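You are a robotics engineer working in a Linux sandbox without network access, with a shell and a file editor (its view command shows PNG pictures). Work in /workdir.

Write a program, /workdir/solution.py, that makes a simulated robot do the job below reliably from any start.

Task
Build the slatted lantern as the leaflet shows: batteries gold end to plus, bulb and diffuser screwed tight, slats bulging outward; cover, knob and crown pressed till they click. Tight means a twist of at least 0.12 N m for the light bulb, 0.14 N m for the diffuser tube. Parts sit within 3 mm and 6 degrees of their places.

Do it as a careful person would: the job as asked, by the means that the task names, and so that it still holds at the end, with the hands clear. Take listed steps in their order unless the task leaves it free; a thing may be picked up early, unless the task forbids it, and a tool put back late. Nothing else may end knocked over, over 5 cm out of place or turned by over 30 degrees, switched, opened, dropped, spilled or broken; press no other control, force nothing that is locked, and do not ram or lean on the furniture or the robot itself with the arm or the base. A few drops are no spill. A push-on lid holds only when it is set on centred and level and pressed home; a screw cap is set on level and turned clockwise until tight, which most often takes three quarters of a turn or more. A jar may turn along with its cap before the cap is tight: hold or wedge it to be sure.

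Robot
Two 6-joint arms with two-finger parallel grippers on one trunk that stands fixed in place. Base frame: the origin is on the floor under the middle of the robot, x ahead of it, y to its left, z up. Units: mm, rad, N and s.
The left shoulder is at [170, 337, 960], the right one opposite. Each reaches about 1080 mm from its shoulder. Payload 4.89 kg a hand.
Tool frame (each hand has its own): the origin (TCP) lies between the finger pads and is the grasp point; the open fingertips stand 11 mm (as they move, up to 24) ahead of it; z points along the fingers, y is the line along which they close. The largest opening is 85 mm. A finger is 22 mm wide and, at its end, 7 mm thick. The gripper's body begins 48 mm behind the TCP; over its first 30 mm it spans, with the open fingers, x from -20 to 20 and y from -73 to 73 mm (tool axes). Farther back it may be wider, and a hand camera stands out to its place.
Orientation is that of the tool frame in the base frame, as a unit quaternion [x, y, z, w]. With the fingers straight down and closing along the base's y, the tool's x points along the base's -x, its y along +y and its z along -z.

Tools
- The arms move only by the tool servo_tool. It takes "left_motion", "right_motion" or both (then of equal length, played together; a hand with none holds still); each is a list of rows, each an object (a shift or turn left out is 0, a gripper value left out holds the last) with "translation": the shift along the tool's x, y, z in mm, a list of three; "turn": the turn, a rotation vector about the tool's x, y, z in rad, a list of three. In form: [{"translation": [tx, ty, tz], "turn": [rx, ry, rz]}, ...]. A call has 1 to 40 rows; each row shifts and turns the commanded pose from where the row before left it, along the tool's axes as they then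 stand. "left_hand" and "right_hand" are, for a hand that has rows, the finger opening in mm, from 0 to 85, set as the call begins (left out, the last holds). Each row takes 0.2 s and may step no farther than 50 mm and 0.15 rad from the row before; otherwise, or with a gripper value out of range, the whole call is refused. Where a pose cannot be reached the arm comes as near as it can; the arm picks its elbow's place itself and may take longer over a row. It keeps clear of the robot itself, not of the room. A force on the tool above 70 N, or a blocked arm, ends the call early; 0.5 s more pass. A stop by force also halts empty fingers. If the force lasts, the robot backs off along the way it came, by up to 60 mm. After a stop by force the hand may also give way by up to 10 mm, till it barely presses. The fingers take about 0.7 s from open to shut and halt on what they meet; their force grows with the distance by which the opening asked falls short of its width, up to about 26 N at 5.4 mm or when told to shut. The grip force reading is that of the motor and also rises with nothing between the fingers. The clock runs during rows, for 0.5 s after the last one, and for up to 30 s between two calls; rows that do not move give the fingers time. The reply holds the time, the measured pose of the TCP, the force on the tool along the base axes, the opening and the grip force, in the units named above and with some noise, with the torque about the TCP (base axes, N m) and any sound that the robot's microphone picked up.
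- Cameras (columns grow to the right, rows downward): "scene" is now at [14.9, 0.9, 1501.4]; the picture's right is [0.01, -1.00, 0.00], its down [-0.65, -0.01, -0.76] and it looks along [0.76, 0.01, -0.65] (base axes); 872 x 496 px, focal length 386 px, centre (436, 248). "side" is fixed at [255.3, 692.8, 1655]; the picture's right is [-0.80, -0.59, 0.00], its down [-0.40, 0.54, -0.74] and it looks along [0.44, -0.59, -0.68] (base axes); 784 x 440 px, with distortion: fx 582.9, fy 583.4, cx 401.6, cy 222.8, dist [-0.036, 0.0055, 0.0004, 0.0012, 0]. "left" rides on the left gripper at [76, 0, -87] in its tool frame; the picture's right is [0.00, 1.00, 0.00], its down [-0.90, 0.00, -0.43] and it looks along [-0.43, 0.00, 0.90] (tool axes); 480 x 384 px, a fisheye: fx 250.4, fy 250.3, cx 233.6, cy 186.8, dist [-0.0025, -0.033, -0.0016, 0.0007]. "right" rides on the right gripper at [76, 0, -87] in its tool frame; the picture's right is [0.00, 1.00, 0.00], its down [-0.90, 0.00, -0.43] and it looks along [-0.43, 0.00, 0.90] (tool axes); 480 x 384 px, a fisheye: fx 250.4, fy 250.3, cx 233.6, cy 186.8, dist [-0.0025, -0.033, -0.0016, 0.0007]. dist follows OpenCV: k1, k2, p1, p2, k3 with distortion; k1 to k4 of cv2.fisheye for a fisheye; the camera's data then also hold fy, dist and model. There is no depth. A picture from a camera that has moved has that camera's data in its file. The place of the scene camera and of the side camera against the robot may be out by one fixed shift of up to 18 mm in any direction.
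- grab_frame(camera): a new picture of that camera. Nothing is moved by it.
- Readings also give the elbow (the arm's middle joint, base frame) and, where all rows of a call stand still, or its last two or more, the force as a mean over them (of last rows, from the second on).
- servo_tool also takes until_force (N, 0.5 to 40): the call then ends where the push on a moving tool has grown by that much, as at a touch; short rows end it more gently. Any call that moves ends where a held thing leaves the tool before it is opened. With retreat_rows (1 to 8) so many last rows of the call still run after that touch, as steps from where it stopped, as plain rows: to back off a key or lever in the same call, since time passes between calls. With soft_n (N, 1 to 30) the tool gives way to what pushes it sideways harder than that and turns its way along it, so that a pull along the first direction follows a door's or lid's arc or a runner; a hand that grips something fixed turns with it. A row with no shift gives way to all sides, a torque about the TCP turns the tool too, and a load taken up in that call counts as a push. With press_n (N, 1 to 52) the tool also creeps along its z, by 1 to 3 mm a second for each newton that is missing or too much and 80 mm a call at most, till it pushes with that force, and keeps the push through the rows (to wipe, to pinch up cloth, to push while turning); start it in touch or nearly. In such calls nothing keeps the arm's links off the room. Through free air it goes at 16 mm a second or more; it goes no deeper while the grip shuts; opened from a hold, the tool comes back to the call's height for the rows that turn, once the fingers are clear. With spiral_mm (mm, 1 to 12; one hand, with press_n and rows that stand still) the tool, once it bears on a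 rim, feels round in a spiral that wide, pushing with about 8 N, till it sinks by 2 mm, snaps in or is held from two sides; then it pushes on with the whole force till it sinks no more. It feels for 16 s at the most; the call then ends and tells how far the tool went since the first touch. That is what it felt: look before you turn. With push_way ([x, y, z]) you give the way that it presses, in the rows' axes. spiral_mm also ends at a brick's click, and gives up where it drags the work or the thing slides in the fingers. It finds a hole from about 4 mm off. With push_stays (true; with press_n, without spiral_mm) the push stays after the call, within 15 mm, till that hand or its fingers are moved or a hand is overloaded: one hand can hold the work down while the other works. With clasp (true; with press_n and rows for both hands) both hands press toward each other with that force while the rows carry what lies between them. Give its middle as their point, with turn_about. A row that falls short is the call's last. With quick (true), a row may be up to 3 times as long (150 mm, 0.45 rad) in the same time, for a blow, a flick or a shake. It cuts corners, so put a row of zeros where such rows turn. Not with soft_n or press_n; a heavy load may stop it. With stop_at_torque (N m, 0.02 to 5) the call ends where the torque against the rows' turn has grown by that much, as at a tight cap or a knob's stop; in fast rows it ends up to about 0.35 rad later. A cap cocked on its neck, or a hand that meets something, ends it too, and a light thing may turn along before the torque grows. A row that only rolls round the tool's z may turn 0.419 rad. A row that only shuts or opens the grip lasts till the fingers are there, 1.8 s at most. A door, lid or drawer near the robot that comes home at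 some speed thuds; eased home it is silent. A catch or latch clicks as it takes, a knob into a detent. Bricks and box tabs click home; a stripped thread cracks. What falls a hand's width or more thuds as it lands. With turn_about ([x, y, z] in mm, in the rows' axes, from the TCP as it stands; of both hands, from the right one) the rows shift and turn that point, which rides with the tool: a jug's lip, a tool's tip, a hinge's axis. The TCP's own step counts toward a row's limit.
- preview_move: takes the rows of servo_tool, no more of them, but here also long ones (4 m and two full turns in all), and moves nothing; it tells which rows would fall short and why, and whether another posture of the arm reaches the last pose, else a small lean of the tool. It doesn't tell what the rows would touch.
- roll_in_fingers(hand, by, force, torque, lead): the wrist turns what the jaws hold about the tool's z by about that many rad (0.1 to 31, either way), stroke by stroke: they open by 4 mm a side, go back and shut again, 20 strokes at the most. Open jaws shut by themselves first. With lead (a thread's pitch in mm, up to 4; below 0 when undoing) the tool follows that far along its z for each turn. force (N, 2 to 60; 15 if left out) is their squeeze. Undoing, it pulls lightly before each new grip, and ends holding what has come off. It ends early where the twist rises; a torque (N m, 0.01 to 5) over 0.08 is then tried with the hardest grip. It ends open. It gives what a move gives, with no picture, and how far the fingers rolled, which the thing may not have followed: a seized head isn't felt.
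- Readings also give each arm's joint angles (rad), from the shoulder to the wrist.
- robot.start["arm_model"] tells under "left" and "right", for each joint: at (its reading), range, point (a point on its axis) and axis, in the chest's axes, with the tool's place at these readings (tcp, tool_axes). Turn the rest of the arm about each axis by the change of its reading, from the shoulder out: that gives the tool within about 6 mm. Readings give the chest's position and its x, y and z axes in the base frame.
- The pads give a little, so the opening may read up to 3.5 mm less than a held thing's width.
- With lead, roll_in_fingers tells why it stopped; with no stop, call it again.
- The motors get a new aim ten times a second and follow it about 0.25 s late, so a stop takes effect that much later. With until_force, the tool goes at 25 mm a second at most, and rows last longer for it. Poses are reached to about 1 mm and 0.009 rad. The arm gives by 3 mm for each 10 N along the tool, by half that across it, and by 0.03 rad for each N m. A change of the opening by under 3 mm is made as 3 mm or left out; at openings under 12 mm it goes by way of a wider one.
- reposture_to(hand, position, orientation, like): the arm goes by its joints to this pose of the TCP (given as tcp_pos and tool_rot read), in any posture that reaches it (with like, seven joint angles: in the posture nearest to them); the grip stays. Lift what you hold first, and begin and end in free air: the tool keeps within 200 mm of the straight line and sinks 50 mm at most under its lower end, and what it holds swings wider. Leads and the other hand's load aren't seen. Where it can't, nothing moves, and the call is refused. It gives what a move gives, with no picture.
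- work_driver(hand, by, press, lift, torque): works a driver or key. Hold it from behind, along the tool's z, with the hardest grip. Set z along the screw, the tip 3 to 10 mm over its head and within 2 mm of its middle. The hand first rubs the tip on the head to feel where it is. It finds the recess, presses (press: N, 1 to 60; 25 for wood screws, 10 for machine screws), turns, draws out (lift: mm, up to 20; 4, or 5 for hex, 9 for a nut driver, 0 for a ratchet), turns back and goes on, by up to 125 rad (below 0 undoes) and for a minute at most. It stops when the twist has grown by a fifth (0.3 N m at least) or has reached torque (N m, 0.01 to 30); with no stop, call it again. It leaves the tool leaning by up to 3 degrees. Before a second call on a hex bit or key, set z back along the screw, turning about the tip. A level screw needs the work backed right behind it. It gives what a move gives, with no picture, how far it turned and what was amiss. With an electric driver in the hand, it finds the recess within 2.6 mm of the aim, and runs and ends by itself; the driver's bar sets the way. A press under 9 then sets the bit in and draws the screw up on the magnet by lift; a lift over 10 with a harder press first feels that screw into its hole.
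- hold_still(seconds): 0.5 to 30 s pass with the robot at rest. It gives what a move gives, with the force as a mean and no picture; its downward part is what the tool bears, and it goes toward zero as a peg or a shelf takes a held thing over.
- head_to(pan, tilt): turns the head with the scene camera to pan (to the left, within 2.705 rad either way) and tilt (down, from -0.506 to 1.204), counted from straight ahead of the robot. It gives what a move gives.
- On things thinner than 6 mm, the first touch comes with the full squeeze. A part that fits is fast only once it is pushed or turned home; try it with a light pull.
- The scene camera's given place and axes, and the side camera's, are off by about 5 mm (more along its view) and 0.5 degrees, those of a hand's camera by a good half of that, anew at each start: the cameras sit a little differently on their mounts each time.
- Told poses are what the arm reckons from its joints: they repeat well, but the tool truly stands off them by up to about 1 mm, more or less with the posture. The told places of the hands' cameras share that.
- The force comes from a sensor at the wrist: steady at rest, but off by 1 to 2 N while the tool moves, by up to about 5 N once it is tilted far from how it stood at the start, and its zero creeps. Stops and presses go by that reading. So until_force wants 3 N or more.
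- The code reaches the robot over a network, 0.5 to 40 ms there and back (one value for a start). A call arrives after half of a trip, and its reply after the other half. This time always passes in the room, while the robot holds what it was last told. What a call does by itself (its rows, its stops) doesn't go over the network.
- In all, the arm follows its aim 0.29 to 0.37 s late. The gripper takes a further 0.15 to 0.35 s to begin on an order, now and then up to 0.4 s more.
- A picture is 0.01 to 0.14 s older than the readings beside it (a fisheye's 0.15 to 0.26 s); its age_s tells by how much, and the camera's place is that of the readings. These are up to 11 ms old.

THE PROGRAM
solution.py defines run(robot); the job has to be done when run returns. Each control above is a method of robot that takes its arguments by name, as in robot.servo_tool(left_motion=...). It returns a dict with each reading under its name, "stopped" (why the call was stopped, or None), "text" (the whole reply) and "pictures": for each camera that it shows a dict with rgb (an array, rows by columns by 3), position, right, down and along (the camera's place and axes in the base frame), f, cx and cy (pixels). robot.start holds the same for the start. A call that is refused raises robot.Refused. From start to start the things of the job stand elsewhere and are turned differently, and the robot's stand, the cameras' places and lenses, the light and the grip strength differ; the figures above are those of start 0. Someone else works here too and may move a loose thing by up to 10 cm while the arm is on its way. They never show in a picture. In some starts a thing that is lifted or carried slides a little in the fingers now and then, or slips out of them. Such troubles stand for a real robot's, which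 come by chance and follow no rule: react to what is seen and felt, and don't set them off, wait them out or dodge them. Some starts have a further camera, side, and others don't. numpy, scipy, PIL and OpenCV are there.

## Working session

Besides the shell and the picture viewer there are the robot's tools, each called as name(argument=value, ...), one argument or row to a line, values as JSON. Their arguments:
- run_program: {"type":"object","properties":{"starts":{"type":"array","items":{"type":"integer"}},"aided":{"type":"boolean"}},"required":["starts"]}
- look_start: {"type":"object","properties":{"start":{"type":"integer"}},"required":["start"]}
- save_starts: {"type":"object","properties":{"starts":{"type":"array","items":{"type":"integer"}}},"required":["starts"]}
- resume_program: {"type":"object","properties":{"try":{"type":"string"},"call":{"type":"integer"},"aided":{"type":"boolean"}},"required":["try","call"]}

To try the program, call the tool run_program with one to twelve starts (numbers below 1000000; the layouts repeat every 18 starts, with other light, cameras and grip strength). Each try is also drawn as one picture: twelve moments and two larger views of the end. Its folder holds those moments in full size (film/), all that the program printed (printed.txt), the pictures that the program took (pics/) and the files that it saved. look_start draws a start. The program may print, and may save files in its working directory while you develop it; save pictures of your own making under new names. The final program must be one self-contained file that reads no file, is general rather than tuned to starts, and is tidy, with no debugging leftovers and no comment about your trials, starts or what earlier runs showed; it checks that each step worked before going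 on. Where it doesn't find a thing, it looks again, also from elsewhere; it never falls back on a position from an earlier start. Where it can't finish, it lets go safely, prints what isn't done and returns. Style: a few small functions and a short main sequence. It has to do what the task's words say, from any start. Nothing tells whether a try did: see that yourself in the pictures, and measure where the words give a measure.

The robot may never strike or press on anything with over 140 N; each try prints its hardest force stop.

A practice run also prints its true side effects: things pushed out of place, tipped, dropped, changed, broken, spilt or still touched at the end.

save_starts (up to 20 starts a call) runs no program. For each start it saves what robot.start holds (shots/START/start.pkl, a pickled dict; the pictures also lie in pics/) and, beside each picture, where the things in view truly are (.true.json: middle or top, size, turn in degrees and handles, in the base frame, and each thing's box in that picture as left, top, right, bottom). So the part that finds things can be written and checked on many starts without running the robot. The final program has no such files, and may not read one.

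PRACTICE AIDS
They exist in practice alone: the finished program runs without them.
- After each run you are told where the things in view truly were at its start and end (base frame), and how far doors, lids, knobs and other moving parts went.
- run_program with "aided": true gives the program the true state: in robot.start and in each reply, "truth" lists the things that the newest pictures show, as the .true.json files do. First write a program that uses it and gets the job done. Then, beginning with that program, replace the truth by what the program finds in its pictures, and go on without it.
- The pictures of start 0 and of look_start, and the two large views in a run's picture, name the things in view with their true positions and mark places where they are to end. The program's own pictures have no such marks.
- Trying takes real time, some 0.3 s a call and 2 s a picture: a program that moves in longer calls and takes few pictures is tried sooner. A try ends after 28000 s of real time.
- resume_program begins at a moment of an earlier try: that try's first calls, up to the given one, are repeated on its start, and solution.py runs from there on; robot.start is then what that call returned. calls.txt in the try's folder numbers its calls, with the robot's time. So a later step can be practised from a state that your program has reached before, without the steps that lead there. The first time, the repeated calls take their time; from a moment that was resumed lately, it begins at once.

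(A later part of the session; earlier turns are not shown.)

```bash
cd /workdir && ls && wc -l src/*.py && cat mk.sh && cat src/a_arm.py
```

```text
D1.pkl
D2.pkl
D2L.pkl
D3.pkl
D3L.pkl
S.pkl
__pycache__
cam.py
e1.py
ev.py
exp0.py
exp1.py
fit0.py
lay.py
lg.sh
lib0.py
mk.sh
off.py
pics
run.py
runs
shots
solution.py
src
src_v1
start0
t1.py
t10.py
t2.py
t3.py
t4.py
t5.py
t6.py
t7.py
t8.py
t9.py
truthdump.py
v
  193 src/a_arm.py
  278 src/b_see.py
  545 src/c_job.py
   58 src/dev.py
 1074 total
#!/bin/sh
cd /workdir; cat src/a_arm.py src/b_see.py src/c_job.py > solution.py
[ "$1" = final ] || cat src/dev.py >> solution.py
python3 -m py_compile solution.py
"""Builds the slatted lantern: the right hand fits the parts from the tray, the left hand the slats.

Lengths are in mm, angles in rad. The hand frame has the base's axes when the fingers point down and close
along y. A place is (x, y, z, yaw, tilt about x, tilt about y); that of a part is the middle of its underside.
"""
from collections import namedtuple
from functools import lru_cache

import cv2
import numpy as np
from scipy.optimize import least_squares
from scipy.sparse.csgraph import dijkstra
from scipy.spatial import ConvexHull, cKDTree
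from scipy.spatial.transform import Rotation as Rot

PI = np.pi
UP = np.array([0., 0., 1.])
TCP = np.zeros(3)
FINGERTIPS = -24.3 * UP
DOWN = Rot.from_quat([0, 1, 0, 0])
CAMERA, CAMERA_AXES = np.array([-76., 0., 87.]), DOWN * Rot.from_euler('YZ', [-.4445, PI / 2])
TABLE, TRAY, CEILING = 740, 4, 965


class Trouble(Exception):
    """A step did not work."""


# ---------------------------------------------------------------- geometry

def vec(*parts):
    return np.hstack(parts).astype(float)


def norm(v):
    return np.linalg.norm(v, axis=-1)


def heading(angle):
    return vec(np.cos(angle), np.sin(angle), 0)


def nearest(angle, to, period=2 * PI):
    """The angle, give or take whole periods, that lies nearest to another."""
    return angle + period * np.round((to - angle) / period)


def at(point, yaw=0, tilt=(0, 0)):
    return vec(point, yaw, tilt)


def above(place, z):
    return vec(place[:2], z, place[3:])


def attitude(place):
    return Rot.from_rotvec(vec(place[4:], 0)) * Rot.from_rotvec(place[3] * UP)


def placed(points, place):
    return attitude(place).apply(points) + place[:3]


def as_place(point, R, yaw=0):
    """The place of a point and a rotation, its yaw counted near the one given."""
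    up = R.apply(UP)
    tilt = np.cross(UP, up) / np.sinc(np.arccos(min(up[2], 1)) / PI)
    return at(point, nearest((Rot.from_rotvec(-tilt) * R).as_rotvec()[2], yaw), tilt[:2])


def joined(outer, inner):
    """Where something is that has the inner place in the frame of the outer."""
    return as_place(placed(inner[:3], outer), attitude(outer) * attitude(inner), outer[3] + inner[3])


def inverse(place):
    back = attitude(place).inv()
    return as_place(-back.apply(place[:3]), back, -place[3])


# ---------------------------------------------------------------- the arms

class Arm:
    """One arm. It takes a tip, which is a point of the hand frame, to places."""

    def __init__(self, robot, name):
        self.robot, self.name, self.side = robot, name, 1 if name == 'left' else -1
        self.root = vec(robot.start['arm_model'][name]['point'][0]) + robot.start['chest position']
        self.mount, self.held, self.clicks = np.zeros(6), None, 0
        self.read(robot.start)
        self.aim = self.place

    def read(self, reply):
        value = {key[len(self.name) + 1:]: reply[key] for key in reply if key.startswith(self.name + '_')}
        wound = self.side * (value['joint angles'][6] - value['joint angles'][0])
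        self.place = as_place(value['tcp_pos'], Rot.from_quat(value['tool_rot']) * DOWN.inv(), wound)
        self.force, self.twist, self.opening = vec(value['wrist_force']), value['ft_torque'][2], value['opening']
        self.stopped = reply.get('stopped') or ''
        self.clicks += any(sound in str(reply.get('heard')) for sound in ('snap', 'click'))

    def azimuth(self, point):
        x, y = point[:2] - self.root[:2]
        return np.arctan2(y, x) + self.side * np.arcsin(134 / np.hypot(x, y))

    def wound(self, place):
        """The place with its yaw counted within the last joint's range."""
        return at(place[:3], nearest(place[3], self.azimuth(place)), place[4:])

    def spare(self, place, tip=TCP):
        """How much of the reach is left with the tip at a place."""
        wrist, fingers = placed(242 * UP - tip, place), attitude(place).apply(-UP)
        across = heading(self.azimuth(wrist) + PI / 2)
        link = np.cross(fingers, across)
        return 817 - norm(np.cross(wrist - 100 * link / norm(link) - self.root, across))

    def leaning(self, place, tip=TCP, way=None, margin=6):
        """The place, with the fingers leant outward, or along a given way, as far as it takes to reach it."""
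        axis = heading((self.azimuth(place) if way is None else way) - PI / 2)[:2]
        for lean in np.arange(0, .7, .01):
            leant = at(place[:3], place[3], place[4:] + lean * axis)
            if self.spare(leant, tip) > margin:
                return leant
        raise Trouble(f'the {self.name} arm cannot reach {place[:3].round()}')

    def servo(self, rows, opening=None, **options):
        """Plays rows, given as places in the frame of the hand as it then stands."""
        motion = [dict(translation=DOWN.apply(row[:3]).tolist(), turn=DOWN.apply(attitude(row).as_rotvec()).tolist())
                  for row in rows]
        if opening is not None:
            options[self.name + '_hand'] = opening
        reply = self.robot.servo_tool(**{self.name + '_motion': motion}, **options)
        self.read(reply)
        for row in rows:
            self.aim = joined(self.aim, row)
        if self.stopped or 'press_n' in options or 'out of reach' in reply['text']:
            self.aim = self.place
        if self.held is not None and 'left the tool' in self.stopped:
            raise Trouble(f'the {self.held.name} slipped out of the fingers')

    def rows(self, start, end, tip, step):
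        """Rows that take the tip along a straight line, and the place of the hand after them."""
        count = int(max(norm((end - joined(start, at(tip)))[:3]) / step, norm((end - start)[3:]) / .14)) + 1
        while True:
            line = np.linspace(joined(start, at(tip)), end, count + 1)[1:]
            path = [start] + [joined(self.leaning(place, tip), at(-tip)) for place in line]
            rows = [joined(inverse(a), b) for a, b in zip(path, path[1:])]
            if all(norm(row[:3]) < 48 and norm(row[3:]) < .145 for row in rows):
                return rows, path[-1]
            count += 1 + count // 5

    def move(self, *places, tip=TCP, opening=None, step=45, rest=0):
        """Takes the tip through places in free air."""
        rows, start = [], self.aim
        for place in places:
            more, start = self.rows(start, place, tip, step)
            rows += more
        rows += [at(TCP)] * rest
        for i in range(0, len(rows), 40):
            self.servo(rows[i:i + 40], opening)
            if self.stopped:
                raise Trouble(f'the {self.name} hand was stopped: {self.stopped}')

    def shift(self, by, opening=None, step=45, rest=0, **options):
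        """Shifts the hand without turning it; the options are those of servo_tool."""
        count = min(int(norm(by) / step) + 1, 40 - rest)
        self.servo([at(attitude(self.aim).inv().apply(by / count))] * count + [at(TCP)] * rest, opening, **options)

    def settle(self, place, tip=TCP):
        """Moves in free air, then corrects by the readings until the tip is at the place."""
        self.move(place, tip=tip, rest=2)
        if norm((self.place - self.aim)[3:]) > .008:
            self.aim = self.place
            self.move(place, tip=tip, rest=2)
        for _ in range(4):
            miss = place[:3] - placed(tip, self.place)
            if norm(miss * [1, 1, .4]) < .3:
                break
            self.shift(miss, rest=2)
        self.aim = self.aim + at(placed(tip, self.place) - placed(tip, self.aim))

    def rise(self, z=CEILING):
        if self.aim[2] < z - 1:
            self.move(above(self.aim, z))

    def grip(self, opening):
        self.servo([at(TCP)], opening)

    def look(self):
        return View(self.robot.grab_frame(camera=self.name)['pictures'][self.name], self.mount, self.opening)

    def park(self):
        self.rise()
        self.move(at((450, self.side * 450, 1050)))
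```

```bash
cd /workdir && cat src/b_see.py
```

```text
# ---------------------------------------------------------------- the parts
# A shape is a list of convex bodies, each given by its corners.

def circle(radius, *heights, middle=(0, 0)):
    return np.array([radius * heading(a) + vec(middle, z) for z in heights for a in np.arange(48) * PI / 24])


def block(length, width, *heights, middle=(0, 0)):
    return np.array([vec(middle, z) + (i * length / 2, j * width / 2, 0) for z in heights for i in (-1, 1) for j in (-1, 1)])


def ball(radius, height):
    return np.vstack([circle(radius * np.cos(a), height + radius * np.sin(a)) for a in np.linspace(-1.5, 1.5, 25)])


def blade():
    """A slat: its straight edge is at +x, its bulge at -x."""
    widths = {0: 20, **{z: 31 - .0035 * (z - 66) ** 2 for z in np.linspace(33, 143, 21)}}
    return np.array([(x, y, z) for z, width in widths.items() for x in (5.2, 5.2 - width) for y in (-2.5, 2.5)])


def hand_bodies(opening):
    """The gripper's body, the fingers and their links."""
    bodies, back = [block(42, 90, 50, 68)], opening ** 2 / 600
    for side in (-1, 1):
        bodies.append(block(23, 9, 20, back - 25, middle=(0, side * (opening / 2 + 4))))
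        bodies.append(np.vstack([block(26, 24, 11 + back, middle=(0, side * (opening / 2 + 14))),
                                 block(36, 54, 55, 65, middle=(0, side * 45))]))
    return bodies


def cloud(bodies):
    """Points a few mm apart all over convex bodies."""
    points = []
    for corners in np.vstack([body[ConvexHull(body).simplices] for body in bodies]):
        count = int(norm(corners - np.roll(corners, 1, 0)).max() / 3) + 1
        i, j = np.triu_indices(count + 1)
        points.append(np.column_stack([i, j - i, count - j]) @ corners / count)
    points = np.vstack(points)
    return points[np.unique(np.round(points / 3) @ [1, 1e3, 1e6], return_index=True)[1]]


@lru_cache(None)
def hand_cloud(opening):
    return cloud(hand_bodies(opening) + [circle(45, 78, 190), block(70, 44, 68, 110, middle=(-68, 0))])


@lru_cache(None)
def part_cloud(name):
    return cloud([np.vstack([body, body * [1, 1, 0]]) for body in PARTS[name].shape])


# plan: the outline that is searched for; skin: points that show the tint; hold: the TCP's height in the grip;
# rim, seat: the height over the base's underside at which the part meets its mount, and at which it is home.
Part = namedtuple('Part', 'shape plan skin tint top hold width rim seat')
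PARTS = dict(
    battery=Part([circle(6.8, -24, 24)[:, [2, 0, 1]] + 7 * UP], block(48, 14, 7), block(12, 4, 12), (-.27, .17),
                 14, 29, 13.9, 33, 21.5),
    knob=Part([circle(11, 17)], circle(11.5, 17), circle(6, 17), (.115, .44), 17, 30, 24.9, 32, 20.5),
    cover=Part([block(64.3, 45.6, 20), block(64.3, 45.6, 0, 20)], block(65, 46, 20), circle(15, 20), (0, -.02),
               20, 31, 45.6, 32, 20),
    ring=Part([circle(23.75, 12), circle(14.9, 12)], circle(23.75, 12), circle(19, 12), (0, -.02),
              12, 25.5, 46.8, 66, 48),
    bulb=Part([ball(17.4, 50.7)], circle(18, 51), circle(8, 58), (0, 0), 68, 59, 34.4, 62.5, 46),
    tube=Part([circle(28.1, 129), circle(25.1, 129), circle(28.1, 0, 129)], circle(27, 129), circle(26.5, 129),
              (.025, .04), 129, 114, 56.2, 60, 34.5),
    crown=Part([circle(68.6, 13), circle(14.8, 22, 36)], circle(68.6, 13), circle(50, 13), (.135, .165),
               36, 42, 29.6, 162, 157),
    slat=Part([block(10.4, 5, 143), blade()], None, np.array([(-4, 0, z) for z in range(100, 136, 5)]), (.125, .14),
              143, 129, 4.8, 36, 20))

# The base's frame lies under the lantern's axis, with x away from the battery end.
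SLOT_ANGLES = np.arange(10) * PI / 5
SLOTS = [placed(block(20.7, 5.6, 36, middle=(56.9, 0)), at(TCP, a)) for a in SLOT_ANGLES]
PLATE = np.vstack([circle(22, 20, middle=(x, y)) for x in (-118, 62) for y in (-60, 60)])
SOCKET = circle(7.1, 66)
HOLDER, SHAFT, BAYS = (-109, 28), (-109, -50.3), [(-100.1, 28), (-117.8, 28)]
BASE_CLOUD = cloud([np.vstack([PLATE, PLATE * [1, 1, 0]]), circle(75, 20, 36), circle(24, 36, 48), circle(13, 48, 66),
                    block(40, 57, 20, 32, middle=HOLDER), circle(2.5, 20, 32, middle=SHAFT)])


# ---------------------------------------------------------------- the pictures

class View:
    """A picture of a hand camera, with the error of its mount taken out."""

    def __init__(self, picture, mount, opening):
        self.picture, self.rgb = picture, picture['rgb'].astype(np.float32)
        self.told = Rot.from_matrix(np.transpose([picture[k] for k in ('right', 'down', 'along')]))
        self.remount(mount)
        rows, columns = np.indices(self.rgb.shape[:2])
        self.clear = (np.hypot(columns - picture['cx'], rows - picture['cy']) < .95 * picture['f']).astype(np.uint8)
        self.clear[:3] = self.clear[-3:] = self.clear[:, :3] = self.clear[:, -3:] = 0
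        for body in hand_bodies(opening):
            self.hide((self.told * CAMERA_AXES.inv()).apply(body - CAMERA) + picture['position'])

    def of_hand(self):
        """The same view in the hand frame."""
        view = View.__new__(View)
        view.__dict__.update(self.__dict__, told=CAMERA_AXES, picture=dict(self.picture, position=CAMERA))
        view.remount(self.mount)
        return view

    def remount(self, mount):
        self.mount, self.eye = mount, self.picture['position'] + self.told.apply(mount[:3])
        self.axes = (self.told * Rot.from_rotvec(mount[3:])).as_matrix()

    def project(self, points):
        x, y, z = np.moveaxis((points - self.eye) @ self.axes, -1, 0)
        lens, r = self.picture, np.hypot(x, y) + 1e-9
        angle = np.minimum(np.arctan2(r, z), 1.3)
        scale = angle * np.polyval([*lens['dist'][::-1], 1], angle ** 2) / r
        return np.stack([lens['cx'] + lens['f'] * x * scale, lens['cy'] + lens['fy'] * y * scale], -1)

    def hide(self, body):
        """Marks what a convex body covers as not to be used."""
        points, _ = self.outline(body, at(TCP))
        corners = np.round(self.project(points)).astype(np.int32)
        cv2.fillPoly(self.clear, [corners], 0)
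        cv2.polylines(self.clear, [corners], True, 0, 5)

    def sample(self, image, pixels):
        u, v = np.moveaxis(pixels.reshape(len(pixels), -1, 2).astype(np.float32), -1, 0)
        return cv2.remap(image, u, v, cv2.INTER_LINEAR).reshape(pixels.shape[:-1] + image.shape[2:])

    def outline(self, body, place):
        """Points of a convex body that lie on its outline, a few pixels apart, and the outline's way there."""
        seen = (placed(body, place) - self.eye) @ self.axes
        flat = seen[:, :2] / np.maximum(seen[:, 2:], 5)
        ring = cv2.convexHull(flat.astype(np.float32), returnPoints=False).ravel()
        ring = np.append(ring, ring[0])
        run = vec(0, np.cumsum(norm(np.diff(flat[ring], axis=0)) + 1e-9))
        count = int(np.clip(run[-1] * self.picture['f'] / 2.5, 12, 120))
        steps = (np.arange(count) + .5) / count * run[-1]
        k = np.searchsorted(run, steps) - 1
        way = body[ring[k + 1]] - body[ring[k]]
        return body[ring[k]] + way * ((steps - run[k]) / np.diff(run)[k])[:, None], way / norm(way)[:, None]

    def edges(self, shape, place, width):
        """For the shape's outline points in clear view: the points, the nearest edges, their normals and strengths."""
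        points, ways = map(np.vstack, zip(*[self.outline(body, place) for body in shape]))
        pixels = self.project(placed(points, place))
        along = self.project(placed(points + .3 * ways, place)) - pixels
        along /= norm(along)[:, None] + 1e-9
        normals = along[:, ::-1] * [1, -1]
        steps = np.arange(-width - 1, width + 1.01, .25)
        line = pixels[:, None] + steps[:, None] * normals[:, None]
        colours = sum(self.sample(self.rgb, line + k * along[:, None]) for k in (-.8, 0, .8)) / 3
        slope, steps = norm(colours[:, 4:] - colours[:, :-4]) / 3 ** .5, steps[2:-2]
        peak = (slope[:, 2:-2] >= slope[:, :-4]) & (slope[:, 2:-2] >= slope[:, 4:])
        best = (peak * slope[:, 2:-2] * np.exp(-(steps[2:-2] / width) ** 2)).argmax(1) + 2
        a, b, c = (slope[np.arange(len(best)), best + k] for k in (-2, 0, 2))
        offset = steps[best] + np.clip(.25 * (a - c) / (a - 2 * b + c - 1e-6), -.5, .5)
        strength = b * (b >= np.maximum(a, c))
        clear = self.sample(self.clear, pixels) > 0
        return points[clear], (pixels + offset[:, None] * normals)[clear], normals[clear], strength[clear]


def misses(view, place, edges):
    points, pixels, normals, strength = edges
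    return ((view.project(placed(points, place)) - pixels) * normals).sum(1) * np.minimum(strength / 12, 1)


def agreement(views, shape, place):
    """The share of the shape's outline that the views bear out."""
    hits = []
    for view in views:
        points, pixels, normals, strength = view.edges(shape, place, 2)
        hits += list((norm(view.project(placed(points, place)) - pixels) < 1) & (strength > 4))
    return sum(hits) / (len(hits) + 8)


def fit(views, shape, place, free=(0, 1, 3), widths=(5, 3, 1.5, 1.5), mount=None, seen=None):
    """Moves the shape until its outline lies on the views' edges.

    A mount that is given is fitted too, in place. Seen tells where each view by itself shows the shape.
    """
    start, free = vec(place, np.zeros(6) if mount is None else mount), list(free)
    scales = vec(10, 10, 3, .2, .03, .03, 3, 3, 5, .006, .006, .006)
    free += [] if mount is None else range(6, 12)
    state = start.copy()

    def residuals(values):
        state[free] = start[free] + values * scales[free]
        for view in views if mount is not None else ():
            view.remount(state[6:])
        return vec(*[misses(view, state[:6], e) for view, e in zip(views, edges)], .3 * values)

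    values = np.zeros(len(free))
    for width in widths:
        edges = [view.edges(shape, *((seen[i], 2) if seen else (state[:6], width))) for i, view in enumerate(views)]
        seen = None
        values = least_squares(residuals, values, loss='cauchy', f_scale=width / 4, ftol=1e-4).x
        residuals(values)
    if mount is not None:
        mount[:] = state[6:]
    return state[:6]


def best_fit(views, shape, starts, free=(0, 1, 3), widths=(5, 3, 1.5, 1.5)):
    """Fits the shape from several places; gives the best agreement and its place."""
    places = [fit(views, shape, start, free, widths) for start in starts]
    return max(((agreement(views, shape, place), place) for place in places), key=lambda found: found[0])


def around(place, step):
    """The place and eight others round it."""
    return [place + at((i * step, j * step, 0)) for i in (0, -1, 1) for j in (0, -1, 1)]


def grid(box, z, step):
    x, y = np.meshgrid(np.arange(box[0], box[1], step), np.arange(box[2], box[3], step), indexing='ij')
    return np.stack([x, y, np.full(x.shape, z)], -1)


def edge_field(view, points):
    """How strong the edges are on a level grid and which way they run, as a complex number with the angle doubled."""
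    pixels = view.project(points)
    image = cv2.GaussianBlur(view.sample(view.rgb, pixels), (0, 0), .7)
    slope = np.gradient(image, axis=0) + 1j * np.gradient(image, axis=1)
    field = (slope ** 2).mean(2)
    clear = view.sample(view.clear, pixels) > 0
    return field / (abs(field) + 9) * clear, clear


def peaks(score, count, radius):
    score, found = score.copy(), []
    for _ in range(count):
        i, j = np.unravel_index(score.argmax(), score.shape)
        found.append((i, j))
        score[max(i - radius, 0):i + radius + 1, max(j - radius, 0):j + radius + 1] = -9
    return found


def search(views, outlines, box, z, yaws=(0,), count=4, step=1.5):
    """The places in the box at which level outlines, all of one height, match the views best."""
    points = grid(box, z + outlines[0][0, 2], step)
    fields, clears = zip(*[edge_field(view, points) for view in views])
    field = sum(fields) / (sum(clears) + .5)
    field = cv2.GaussianBlur(np.dstack([field.real, field.imag]).astype(np.float32), (0, 0), .8)
    half = int(max(norm(o[:, :2]).max() for o in outlines) / step) + 2
    field = cv2.copyMakeBorder(field, half, half, half, half, cv2.BORDER_CONSTANT)
    scores = []
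    for yaw in yaws:
        pattern = np.zeros((2 * half + 1, 2 * half + 1), complex)
        for outline in outlines:
            ring = cv2.convexHull(placed(outline, at(TCP, yaw))[:, :2].astype(np.float32))[:, 0] @ [1, 1j] / step
            for a, b in zip(ring, np.roll(ring, 1)):
                line = np.linspace(a, b, int(abs(b - a)) + 1, endpoint=False) + half * (1 + 1j) + .5 + .5j
                pattern[line.real.astype(int), line.imag.astype(int)] = -((b - a) / abs(b - a)) ** 2
        pattern = (np.dstack([pattern.real, pattern.imag]) / np.count_nonzero(pattern)).astype(np.float32)
        scores.append(cv2.matchTemplate(field, pattern, cv2.TM_CCORR))
    best, which = np.max(scores, 0), np.argmax(scores, 0)
    return [(best[ij], at(vec(points[ij][:2], z), yaws[which[ij]])) for ij in peaks(best, count, int(15 / step))]


def tints(view, points):
    """How red, how yellow and how light the view is at the points, against its usual colour."""
    colour = view.sample(view.rgb, view.project(points)) + 8
    r, g, b = np.moveaxis(colour / (np.median(view.rgb[view.clear > 0], 0) + 8), -1, 0)
    return np.stack([(r - g) / (r + g), (g - b) / (g + b), (r + g + b) / 3], -1)


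def search_slats(views, box, z, count):
    """The places in the box at which all views show wood all over an upright slat's face."""
    points, scores = grid(box, z, 2), []
    face = np.array([(x, 0, h) for h in (25, 50, 75, 100) for x in (2, -8, -18)] + [(0, 0, h) for h in range(110, 143, 6)])
    beside = np.array([(10, 0, 120), (10, 0, 60), (-16, 0, 138), (-31, 0, 62), (0, 0, 152)])
    for yaw in (0, PI):
        spots = points[:, :, None] + placed(np.vstack([face, beside]), at(TCP, yaw))
        wood = [np.clip(tints(v, spots)[..., 0] * 15, 0, 1) for v in views]
        clear = [v.sample(v.clear, v.project(spots)) > 0 for v in views]
        wood = np.min(np.where(clear, wood, 1), 0) * (sum(clear) >= min(2, len(views)))
        scores.append(wood[..., :len(face)].mean(-1) - .5 * wood[..., len(face):].mean(-1))
    best, which = np.max(scores, 0), np.argmax(scores, 0)
    return [(best[ij], at(points[ij], which[ij] * PI)) for ij in peaks(best, count, 12)]
```

```bash
cd /workdir && sed -n 1,420p src/c_job.py
```

```text
# ---------------------------------------------------------------- finding things

Loose = namedtuple('Loose', 'name shade place')
Held = namedtuple('Held', 'name shade origin spot')


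class Job:
    """What is known of the table: the base, the parts on it (name and spot in its frame) and the loose parts."""

    def __init__(self, robot):
        self.robot, self.right, self.left = robot, Arm(robot, 'right'), Arm(robot, 'left')
        self.base = self.home = None
        self.fitted, self.loose = [], []

    def missing(self, name):
        return dict(battery=2, slat=10).get(name, 1) - sum(n == name for n, _ in self.fitted)

    def obstacles(self):
        things = [(thing.name, thing.place) for thing in self.loose] + [(n, joined(self.base, s)) for n, s in self.fitted]
        return cKDTree(np.vstack([placed(BASE_CLOUD, self.base)] + [placed(part_cloud(n), p) for n, p in things]))


def overview(arm, eyes):
    """Pictures of the table from on high."""
    arm.rise(1050)
    views = []
    for x, y in eyes:
        arm.move(at((x, y, 1170), 0, (0, -.25)), tip=CAMERA, opening=None if arm.held else 85, rest=3)
        views.append(arm.look())
    return views


def base_in(views, z):
    """Searches pictures for the base; gives its place, or None."""
    for outlines, yaws in ((SLOTS, np.arange(9) * PI / 45), ([PLATE], np.arange(180) * PI / 90)):
        turns = [at(TCP, a) for a in SLOT_ANGLES] if outlines is SLOTS else [at(TCP), at((-56, 0, 0), PI)]
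        starts = [joined(place, turn) for _, place in search(views, outlines, (520, 1060, -260, 260), z, yaws, 2)
                  for turn in turns]
        place = best_fit(views, SLOTS + [PLATE], starts, widths=(4, 2))[1]
        if agreement(views, SLOTS, place) + agreement(views, [PLATE], place) > 1:
            return at(place[:3], nearest(place[3], 0))


def find_base(job, arm):
    for x in (570, 680, 500):
        views = overview(arm, [(x, arm.side * 130), (x + 40, arm.side * 20)])
        if job.base is not None and measure_base(job, arm, views[1]):
            return
        place = base_in(views, TABLE if job.base is None else job.base[2])
        if place is not None:
            job.base = place
            return
    raise Trouble('the base is not to be seen')


def calibrate(job, arm):
    """Measures the base from several sides, and with it how the camera truly sits on the hand."""
    find_base(job, arm)
    views = []
    for back, z, yaw, tilt in ((40, 250, 0, (0, 0)), (10, 200, -1.4, (0, 0)), (60, 195, 0, (0, -.5)),
                               (10, 200, 1.4, (0, 0)), (10, 270, 1.4, (.3, 0))):
        arm.move(at(job.base[:3] + (-back, 0, z), yaw, tilt), rest=4)
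        views.append(arm.look())
    mount, seen = arm.mount.copy(), [best_fit([view], SLOTS, around(job.base, 6))[1] for view in views]
    place = fit(views, SLOTS + [SOCKET], job.base, (0, 1, 2, 3), (12, 3, 2, 1.5, 1.5), mount, seen)
    if min(agreement([view], SLOTS, place) for view in views) < .6:
        raise Trouble('the pictures of the base do not agree')
    arm.mount, job.base = mount, place


def measure_base(job, arm, view):
    """Brings the base's place up to date from one picture; tells whether the picture shows it."""
    things = [(name, joined(job.base, spot)) for name, spot in job.fitted]
    for name, place in things + ([(arm.held.name, joined(arm.place, arm.held.spot))] if arm.held else []):
        view.hide(placed(np.vstack(PARTS[name].shape + [circle(6, 0)]), place))
    starts = [job.base + at(TCP, turn) for turn in (0, -.06, -.12, .06)]
    share, place = best_fit([view], SLOTS + [SOCKET, PLATE], starts, widths=(6, 3, 1.5, 1.5))
    if share > .55:
        job.base = place
    return share > .55


def tint_of(views, points):
    return np.median([tints(view, points) for view in views], (0, 1))


def candidates(job, views, name, box):
    """Places at which the views show a part standing upright, the likeliest first."""
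    part, z, found = PARTS[name], job.base[2] + TRAY, []
    if name == 'slat':
        hits = search_slats(views, box, z, 16)
    else:
        hits = search(views, [part.plan], box, z, np.arange(30) * PI / 30 if len(part.plan) == 4 else [0], 14)
    for score, place in hits:
        x, y, _ = placed(place[:3], inverse(job.base))
        if -150 < x < 94 and abs(y) < 92 or norm(tint_of(views, placed(part.skin, place))[:2] - part.tint) > .13:
            continue
        if name == 'slat':
            turned = joined(place, at((-10, 0, 0), PI))
            share, place = best_fit(views, part.shape, [place, turned], (0, 1, 3, 4), (4, 3, 2, 1.5))
        else:
            share, place = best_fit(views, part.shape, [place], (0, 1, 3), (3, 2, 1.5))
        if score * share > .2:
            found.append((score * share, place))
    return [place for _, place in sorted(found, key=lambda hit: -hit[0])]


def survey(job, arm, shift=0):
    """Finds the loose parts on this arm's side of the table."""
    x, y = placed((-28, 0, 0), job.home)[:2]
    views = overview(arm, [(x - 190 + shift, y + arm.side * aside) for aside in (70, 240, 400)])
    names = [name for name in PARTS if (name == 'slat') == (arm is job.left)]
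    box = (x - 260, x + 220, *((job.base[1] + 95, y + 520) if arm is job.left else (y - 520, y + 200)))
    job.loose = [thing for thing in job.loose if thing.name not in names]
    for name in filter(job.missing, names):
        for place in candidates(job, views, name, box)[:job.missing(name)]:
            shade = 'pale' if tint_of(views, placed(PARTS[name].skin, place))[1] > .14 else 'dark'
            job.loose.append(Loose(name, shade if name == 'slat' else '', place))


def fetch(job, arm, name, shade=''):
    """Takes the nearest such part off the list of loose ones; looks for it if need be."""
    for shift in (None, 0, 90, -70):
        if shift is not None:
            survey(job, arm, shift)
        things = [thing for thing in job.loose if thing[:2] == (name, shade)]
        if things:
            chosen = min(things, key=lambda thing: norm((thing.place - job.base)[:2]))
            job.loose = [thing for thing in job.loose if thing is not chosen]
            return chosen
    raise Trouble(f'the {name} is not to be seen')


def measure_part(job, views, name, place):
    """The place of a loose part that is about at the place given."""
    shape, free, starts = PARTS[name].shape, (0, 1, 3) if name in ('battery', 'cover') else (0, 1), [place]
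    if len(views) == 1:
        starts = around(place, 3.5)
    if name == 'slat':
        free, starts = (0, 1, 3, 4), starts + [place + at(TCP, 0, (lean, 0)) for lean in (-.03, .03, -.06, .06)]
    elif len(views) > 1:
        free += (2,)
    place = best_fit(views, shape, starts, free, (4, 3, 1.5, 1.5))[1]
    for level in job.base[2] + vec(0, TRAY):
        if 2 in free and abs(place[2] - level) < 2:
            place = fit(views, shape, above(place, level), free[:-1], (2, 1.5))
    if agreement(views[-1:], shape, place) < .45:
        raise Trouble(f'the {name} is not where it was seen')
    return place


def gold_forward(view, place):
    """A battery's place, with its x axis toward the gold end."""
    back, front = (tint_of([view], placed(block(6, 4, 12, middle=(x, 0)), place))[0] for x in (-18, 18))
    return joined(place, at(TCP, PI * (back > front)))


# ---------------------------------------------------------------- handling things

ROUND = vec(0, .3, -.3, .6, -.6, .9, -.9, 1.2, -1.2, 1.55)
HOVER = 24


def room(obstacles, points, enough=20):
    """How far the points stay from the obstacles, up to a distance that is enough."""
    return min(obstacles.query(points, distance_upper_bound=enough)[0].min(), enough)


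def grasp(arm, name, place, turn):
    """The place of the hand that grips a part, turned against it, and leant as far as the reach asks."""
    hand = arm.wound(joined(place, at(PARTS[name].hold * UP, turn)))
    return arm.leaning(hand, way=nearest(hand[3], arm.azimuth(hand), PI), margin=16)


def roomiest(job, arm, name, place, turns, opening):
    """Of the turns against a part, the one that leaves the hand most room, else the first."""
    obstacles = job.obstacles()

    def worth(turn):
        hand = arm.wound(joined(place, at(PARTS[name].hold * UP, turn)))
        return room(obstacles, placed(hand_cloud(opening), hand), 14) * (abs(hand[3] - arm.azimuth(hand)) < 2.95)
    return max(turns, key=worth)


def pick(job, arm, thing, turns):
    """Measures a loose part from two sides, grips it with the hand turned by one of the turns, and lifts it off."""
    (name, shade, place), part = thing, PARTS[thing.name]
    opening, lift = part.width + (16 if name == 'slat' else 12), part.top + 38 - part.hold
    arm.rise()
    over = above(grasp(arm, name, place, nearest(turns[0], -place[3], PI)), max(CEILING, place[2] + part.top + 70))
    arm.move(over + at((0, 45 * np.sign(arm.root[1] - over[1]), 0)), opening=opening, rest=3)
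    view = arm.look()
    place = measure_part(job, [view], name, place)
    if name == 'battery':
        place = gold_forward(view, place)
    elif name not in ('cover', 'slat'):
        place[3] = arm.azimuth(place) if arm.spare(place + at(part.hold * UP)) < 25 else 0
    turn = roomiest(job, arm, name, place, turns, opening)
    arm.move(above(grasp(arm, name, place, turn), arm.aim[2]))
    arm.settle(grasp(arm, name, place, turn) + at(attitude(place).apply(lift * UP)))
    place = measure_part(job, [view, arm.look()], name, place)
    up = attitude(place).apply(UP)
    arm.settle(grasp(arm, name, place, turn) + at((lift - 8) * up))
    arm.shift((8 - lift) * up, step=5, rest=1, until_force=8)
    if arm.stopped:
        raise Trouble(f'the fingers met something on the way to the {name}')
    spot = joined(inverse(arm.place), place)
    arm.grip(0)
    if abs(arm.opening - part.width) > 2.5:
        raise Trouble(f'the fingers did not close on the {name}')
    arm.held = Held(name, shade, place, at((spot[0], 0, spot[2]), nearest(0, spot[3], PI), (0, spot[5])))
    arm.shift(HOVER * up, step=8)


def hand_for(arm, goal):
    """The place to take the held part's underside to, as a tip, so that the part stands as the goal says."""
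    return arm.wound(joined(goal, inverse(at(TCP, arm.held.spot[3], arm.held.spot[4:]))))


def route(job, obstacles, start, end):
    """Points from start to end that keep away from what is taller than both, and from the table's edge."""
    (x0, y0), (x1, y1) = np.minimum(start, end)[:2] - 140, np.maximum(start, end)[:2] + 140
    nodes = cKDTree(grid((x0, x1, y0, y1), 0, 6)[..., :2].reshape(-1, 2))
    tall = obstacles.data[obstacles.data[:, 2] > max(start[2], end[2]) - 12, :2]
    free = cKDTree(np.vstack([tall, (0, 0)])).query(nodes.data, distance_upper_bound=80)[0]
    cost = 1 + (40 / np.maximum(free, 12)) ** 6 + ((nodes.data[:, 0] - job.middle) / 100) ** 2
    first, node = nodes.query([end[:2], start[:2]])[1]
    before = dijkstra(nodes.sparse_distance_matrix(nodes, 14).tocsr().multiply(cost), True, first, True)[1]
    points = []
    while node != first:
        node = before[node]
        points.append(nodes.data[node])
    return points[1:-1:2] + [end[:2]]


def carry(job, arm, goal):
    """Takes the held part to over the goal, round tall things and no higher than the rest asks for."""
    name, _, _, spot = arm.held
    obstacles, middle = job.obstacles(), part_cloud(name).mean(0) * [1, 1, 0]
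    tip = placed(middle, spot)
    start, end = joined(arm.aim, at(tip)), hand_for(arm, joined(goal, at(middle)))
    path = [at(vec(xy, 0), start[3], end[4:]) for xy in [start[:2]] + route(job, obstacles, start, end)]
    path += list(np.linspace(path[-1], above(end, 0), int(abs(end[3] - start[3]) / .13) + 2)[1:])
    points = np.vstack([hand_cloud(round(arm.opening)), placed(part_cloud(name), spot), placed(part_cloud(name), spot) - 12 * UP])
    z, places = start[2] if name != 'slat' else max(start[2], end[2]), [start]
    for place in path:
        while room(obstacles, placed(points[::3] - tip, above(place, z)), 8) < 8:
            z += 4
        places += [above(places[-1], z)] * int(z > places[-1][2]) + [above(place, z)]
    arm.move(*places[1:], above(end, max(z, end[2])), tip=tip, step=28, rest=3)


def bring(job, arm, spot):
    """Brings the held part to over its spot on the base, by what the camera shows; gives the place for the rim."""
    rim, tip = PARTS[arm.held.name].rim, arm.held.spot[:3]
    for _ in range(3):
        carry(job, arm, joined(job.base, above(spot, rim + HOVER)))
        if measure_base(job, arm, arm.look()):
            arm.move(above(hand_for(arm, joined(job.base, spot)), placed(tip, arm.aim)[2]), tip=tip)
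            arm.settle(hand_for(arm, joined(job.base, above(spot, rim + HOVER))), tip)
            if measure_base(job, arm, arm.look()):
                return hand_for(arm, joined(job.base, above(spot, rim)))
        find_base(job, arm)
    raise Trouble('the base is not to be made out from close by')


def dip(arm, place, height, depth, force):
    """Lowers the held part gently from a height over a place until it touches; gives the point that it gets to."""
    tip = arm.held.spot[:3]
    arm.settle(place + at(height * UP), tip)
    arm.shift(-(height + depth) * UP, step=.5, until_force=force)
    return placed(tip, arm.place)


def insert(job, arm, spot, depth, force, pitch):
    """Feels for the rim of the held part's mount, then for the way in, and lowers the part by about a depth."""
    name, place = arm.held.name, bring(job, arm, spot)
    aside = attitude(place).apply((0, 8 if name == 'slat' else 4, 0))
    rim = dip(arm, place + at(aside), HOVER, 4, 3.5)[2]
    if not arm.stopped:
        raise Trouble(f'the {name} does not meet its mount')
    arm.shift(3 * UP)
    probes = [TCP] + [k * heading(a + k / 2) for k in (1, 2) for a in np.arange(6) * PI / 3]
    if name == 'slat':
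        probes = [vec(x, y, 0) for y in (0, 1, -1) for x in (0, 1, -1, 2, -2, 3, -3)]
    for probe in probes:
        point = place[:3] + attitude(place).apply(pitch * probe)
        for _ in range(3):
            point = dip(arm, at(vec(point[:2], rim), place[3], place[4:]), 2.5, 6, force)
            if not arm.stopped:
                arm.shift((rim - depth - 3 - point[2]) * UP, step=1.2, until_force=4)
            sunk = rim - placed(arm.held.spot[:3], arm.place)[2]
            if sunk > depth - 3:
                return sunk
            arm.shift((sunk + 2.5) * UP, step=4)
            if sunk < .9:
                break
    raise Trouble(f'the {name} does not go onto its mount')


def let_go(arm, gap=7):
    part, arm.held = PARTS[arm.held.name], None
    arm.grip(max(arm.opening + gap, 15))
    arm.shift((part.top - part.hold + 40) * UP, step=15)


def press(arm, point, force):
    """Presses on a point with shut fingers; gives how far over it they end."""
    arm.grip(0)
    arm.settle(at(point + 14 * UP, arm.aim[3]), FINGERTIPS)
    arm.shift(-(16 + force * .4) * UP, step=1.5, until_force=force)
    height = (placed(FINGERTIPS, arm.place) - point)[2]
    arm.shift((14 - height) * UP, step=8)
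    return height


def click_home(job, arm, place, gap=7):
    """Lets the held part go and presses it until it clicks; takes it up again if it does not."""
    held, part, clicks = arm.held, PARTS[arm.held.name], arm.clicks
    let_go(arm, gap)
    for force in (16, 26, 36):
        press(arm, placed(part.top * UP, place), force)
        if arm.clicks > clicks:
            return
    pick(job, arm, Loose(held.name, '', place + at((part.rim - part.seat) / 2 * UP)), [-held.spot[3]])
    arm.held = arm.held._replace(origin=held.origin)
    raise Trouble(f'the {held.name} did not click')


def screw(job, arm, name, lead):
    """Turns what stands between the fingers until it is tight, bearing down so that the base does not turn along."""
    part = PARTS[name]
    for _ in range(3):
        arm.read(job.robot.roll_in_fingers(hand=arm.name, by=16, force=20, torque=.08, lead=lead))
        arm.aim = arm.place
        if arm.stopped:
            arm.move(at(arm.aim[:3], arm.azimuth(arm.aim) + .5))
            arm.grip(0)
            slack = arm.twist
            arm.servo([at(TCP)] * 5 + [at(TCP, -.03)] * 35, press_n=12, stop_at_torque=.2)
            twist = abs(arm.twist - slack)
            arm.grip(part.width + 14)
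            if twist > .17:
                arm.shift(50 * UP, step=15)
                return
    raise Trouble(f'the {name} does not get tight')


# ---------------------------------------------------------------- the steps

def side_on(job, name, xy):
    """The hand's yaw, in the base's frame, for the work at the battery end."""
    yaws = sorted((PI / 2, -PI / 2), key=lambda yaw: -np.sin(job.base[3] + yaw))
    return roomiest(job, job.right, name, joined(job.base, at(vec(xy, PARTS[name].rim + 12))), yaws, 40)


def fit_battery(job, bay):
    arm, spot = job.right, at(vec(bay, PARTS['battery'].seat), -PI / 2)
    pick(job, arm, fetch(job, arm, 'battery'), [side_on(job, 'battery', bay) - spot[3]])
    dip(arm, bring(job, arm, spot), HOVER, 12, 4)
    click_home(job, arm, joined(job.base, spot), 5)
    job.fitted.append(('battery', spot))


def fit_cap(job, name, xy):
    arm = job.right
    pick(job, arm, fetch(job, arm, name), ROUND if name == 'knob' else (0, PI))
    spot = at(vec(xy, PARTS[name].seat), side_on(job, name, xy) + arm.held.spot[3])
    insert(job, arm, spot, 8.5, 7, .9)
    click_home(job, arm, joined(job.base, spot))
    job.fitted.append((name, spot))


def take_for_axis(job, name, yaw=None):
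    """Picks up a round part; gives its spot on the lantern's axis for a yaw of the hand."""
    arm = job.right
    pick(job, arm, fetch(job, arm, name), ROUND)
    return at(PARTS[name].seat * UP, (arm.aim[3] if yaw is None else yaw) + arm.held.spot[3] - job.base[3])


def fit_ring(job):
    spot = take_for_axis(job, 'ring')
    insert(job, job.right, spot, 18, 5, 1.2)
    let_go(job.right)
    job.fitted.append(('ring', spot))


def fit_bulb(job):
    arm = job.right
    spot = take_for_axis(job, 'bulb', arm.azimuth(job.base) + 2.6)
    insert(job, arm, spot, 7.5, 7, .9)
    arm.servo([at(TCP, -.2)] * 25, press_n=6)
    arm.held = None
    screw(job, arm, 'bulb', 2.8)
    job.height = press(arm, placed((spot[2] + 68) * UP, job.base), 4)
    job.fitted.append(('bulb', spot))


def fit_tube(job):
    arm, part = job.right, PARTS['tube']
    spot = take_for_axis(job, 'tube')
    insert(job, arm, spot, 17, 5, 1.3)
    arm.held = None
    arm.grip(76)
    arm.settle(at(placed((part.seat + 6 + part.hold) * UP, job.base), arm.aim[3]))
    screw(job, arm, 'tube', 3)
    job.height = press(arm, placed((part.seat + part.top) * UP, job.base) + 26.5 * heading(arm.aim[3] + PI / 2), 4)
    job.fitted.append(('tube', spot))


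def slat_spot(angle):
    return at(51.9 * heading(angle) + PARTS['slat'].seat * UP, angle + PI)


def fit_slat(job, shade, angle):
    arm, spot = job.left, slat_spot(angle)
    pick(job, arm, fetch(job, arm, 'slat', shade), [0])
    insert(job, arm, spot, 16, 4, 2)
```

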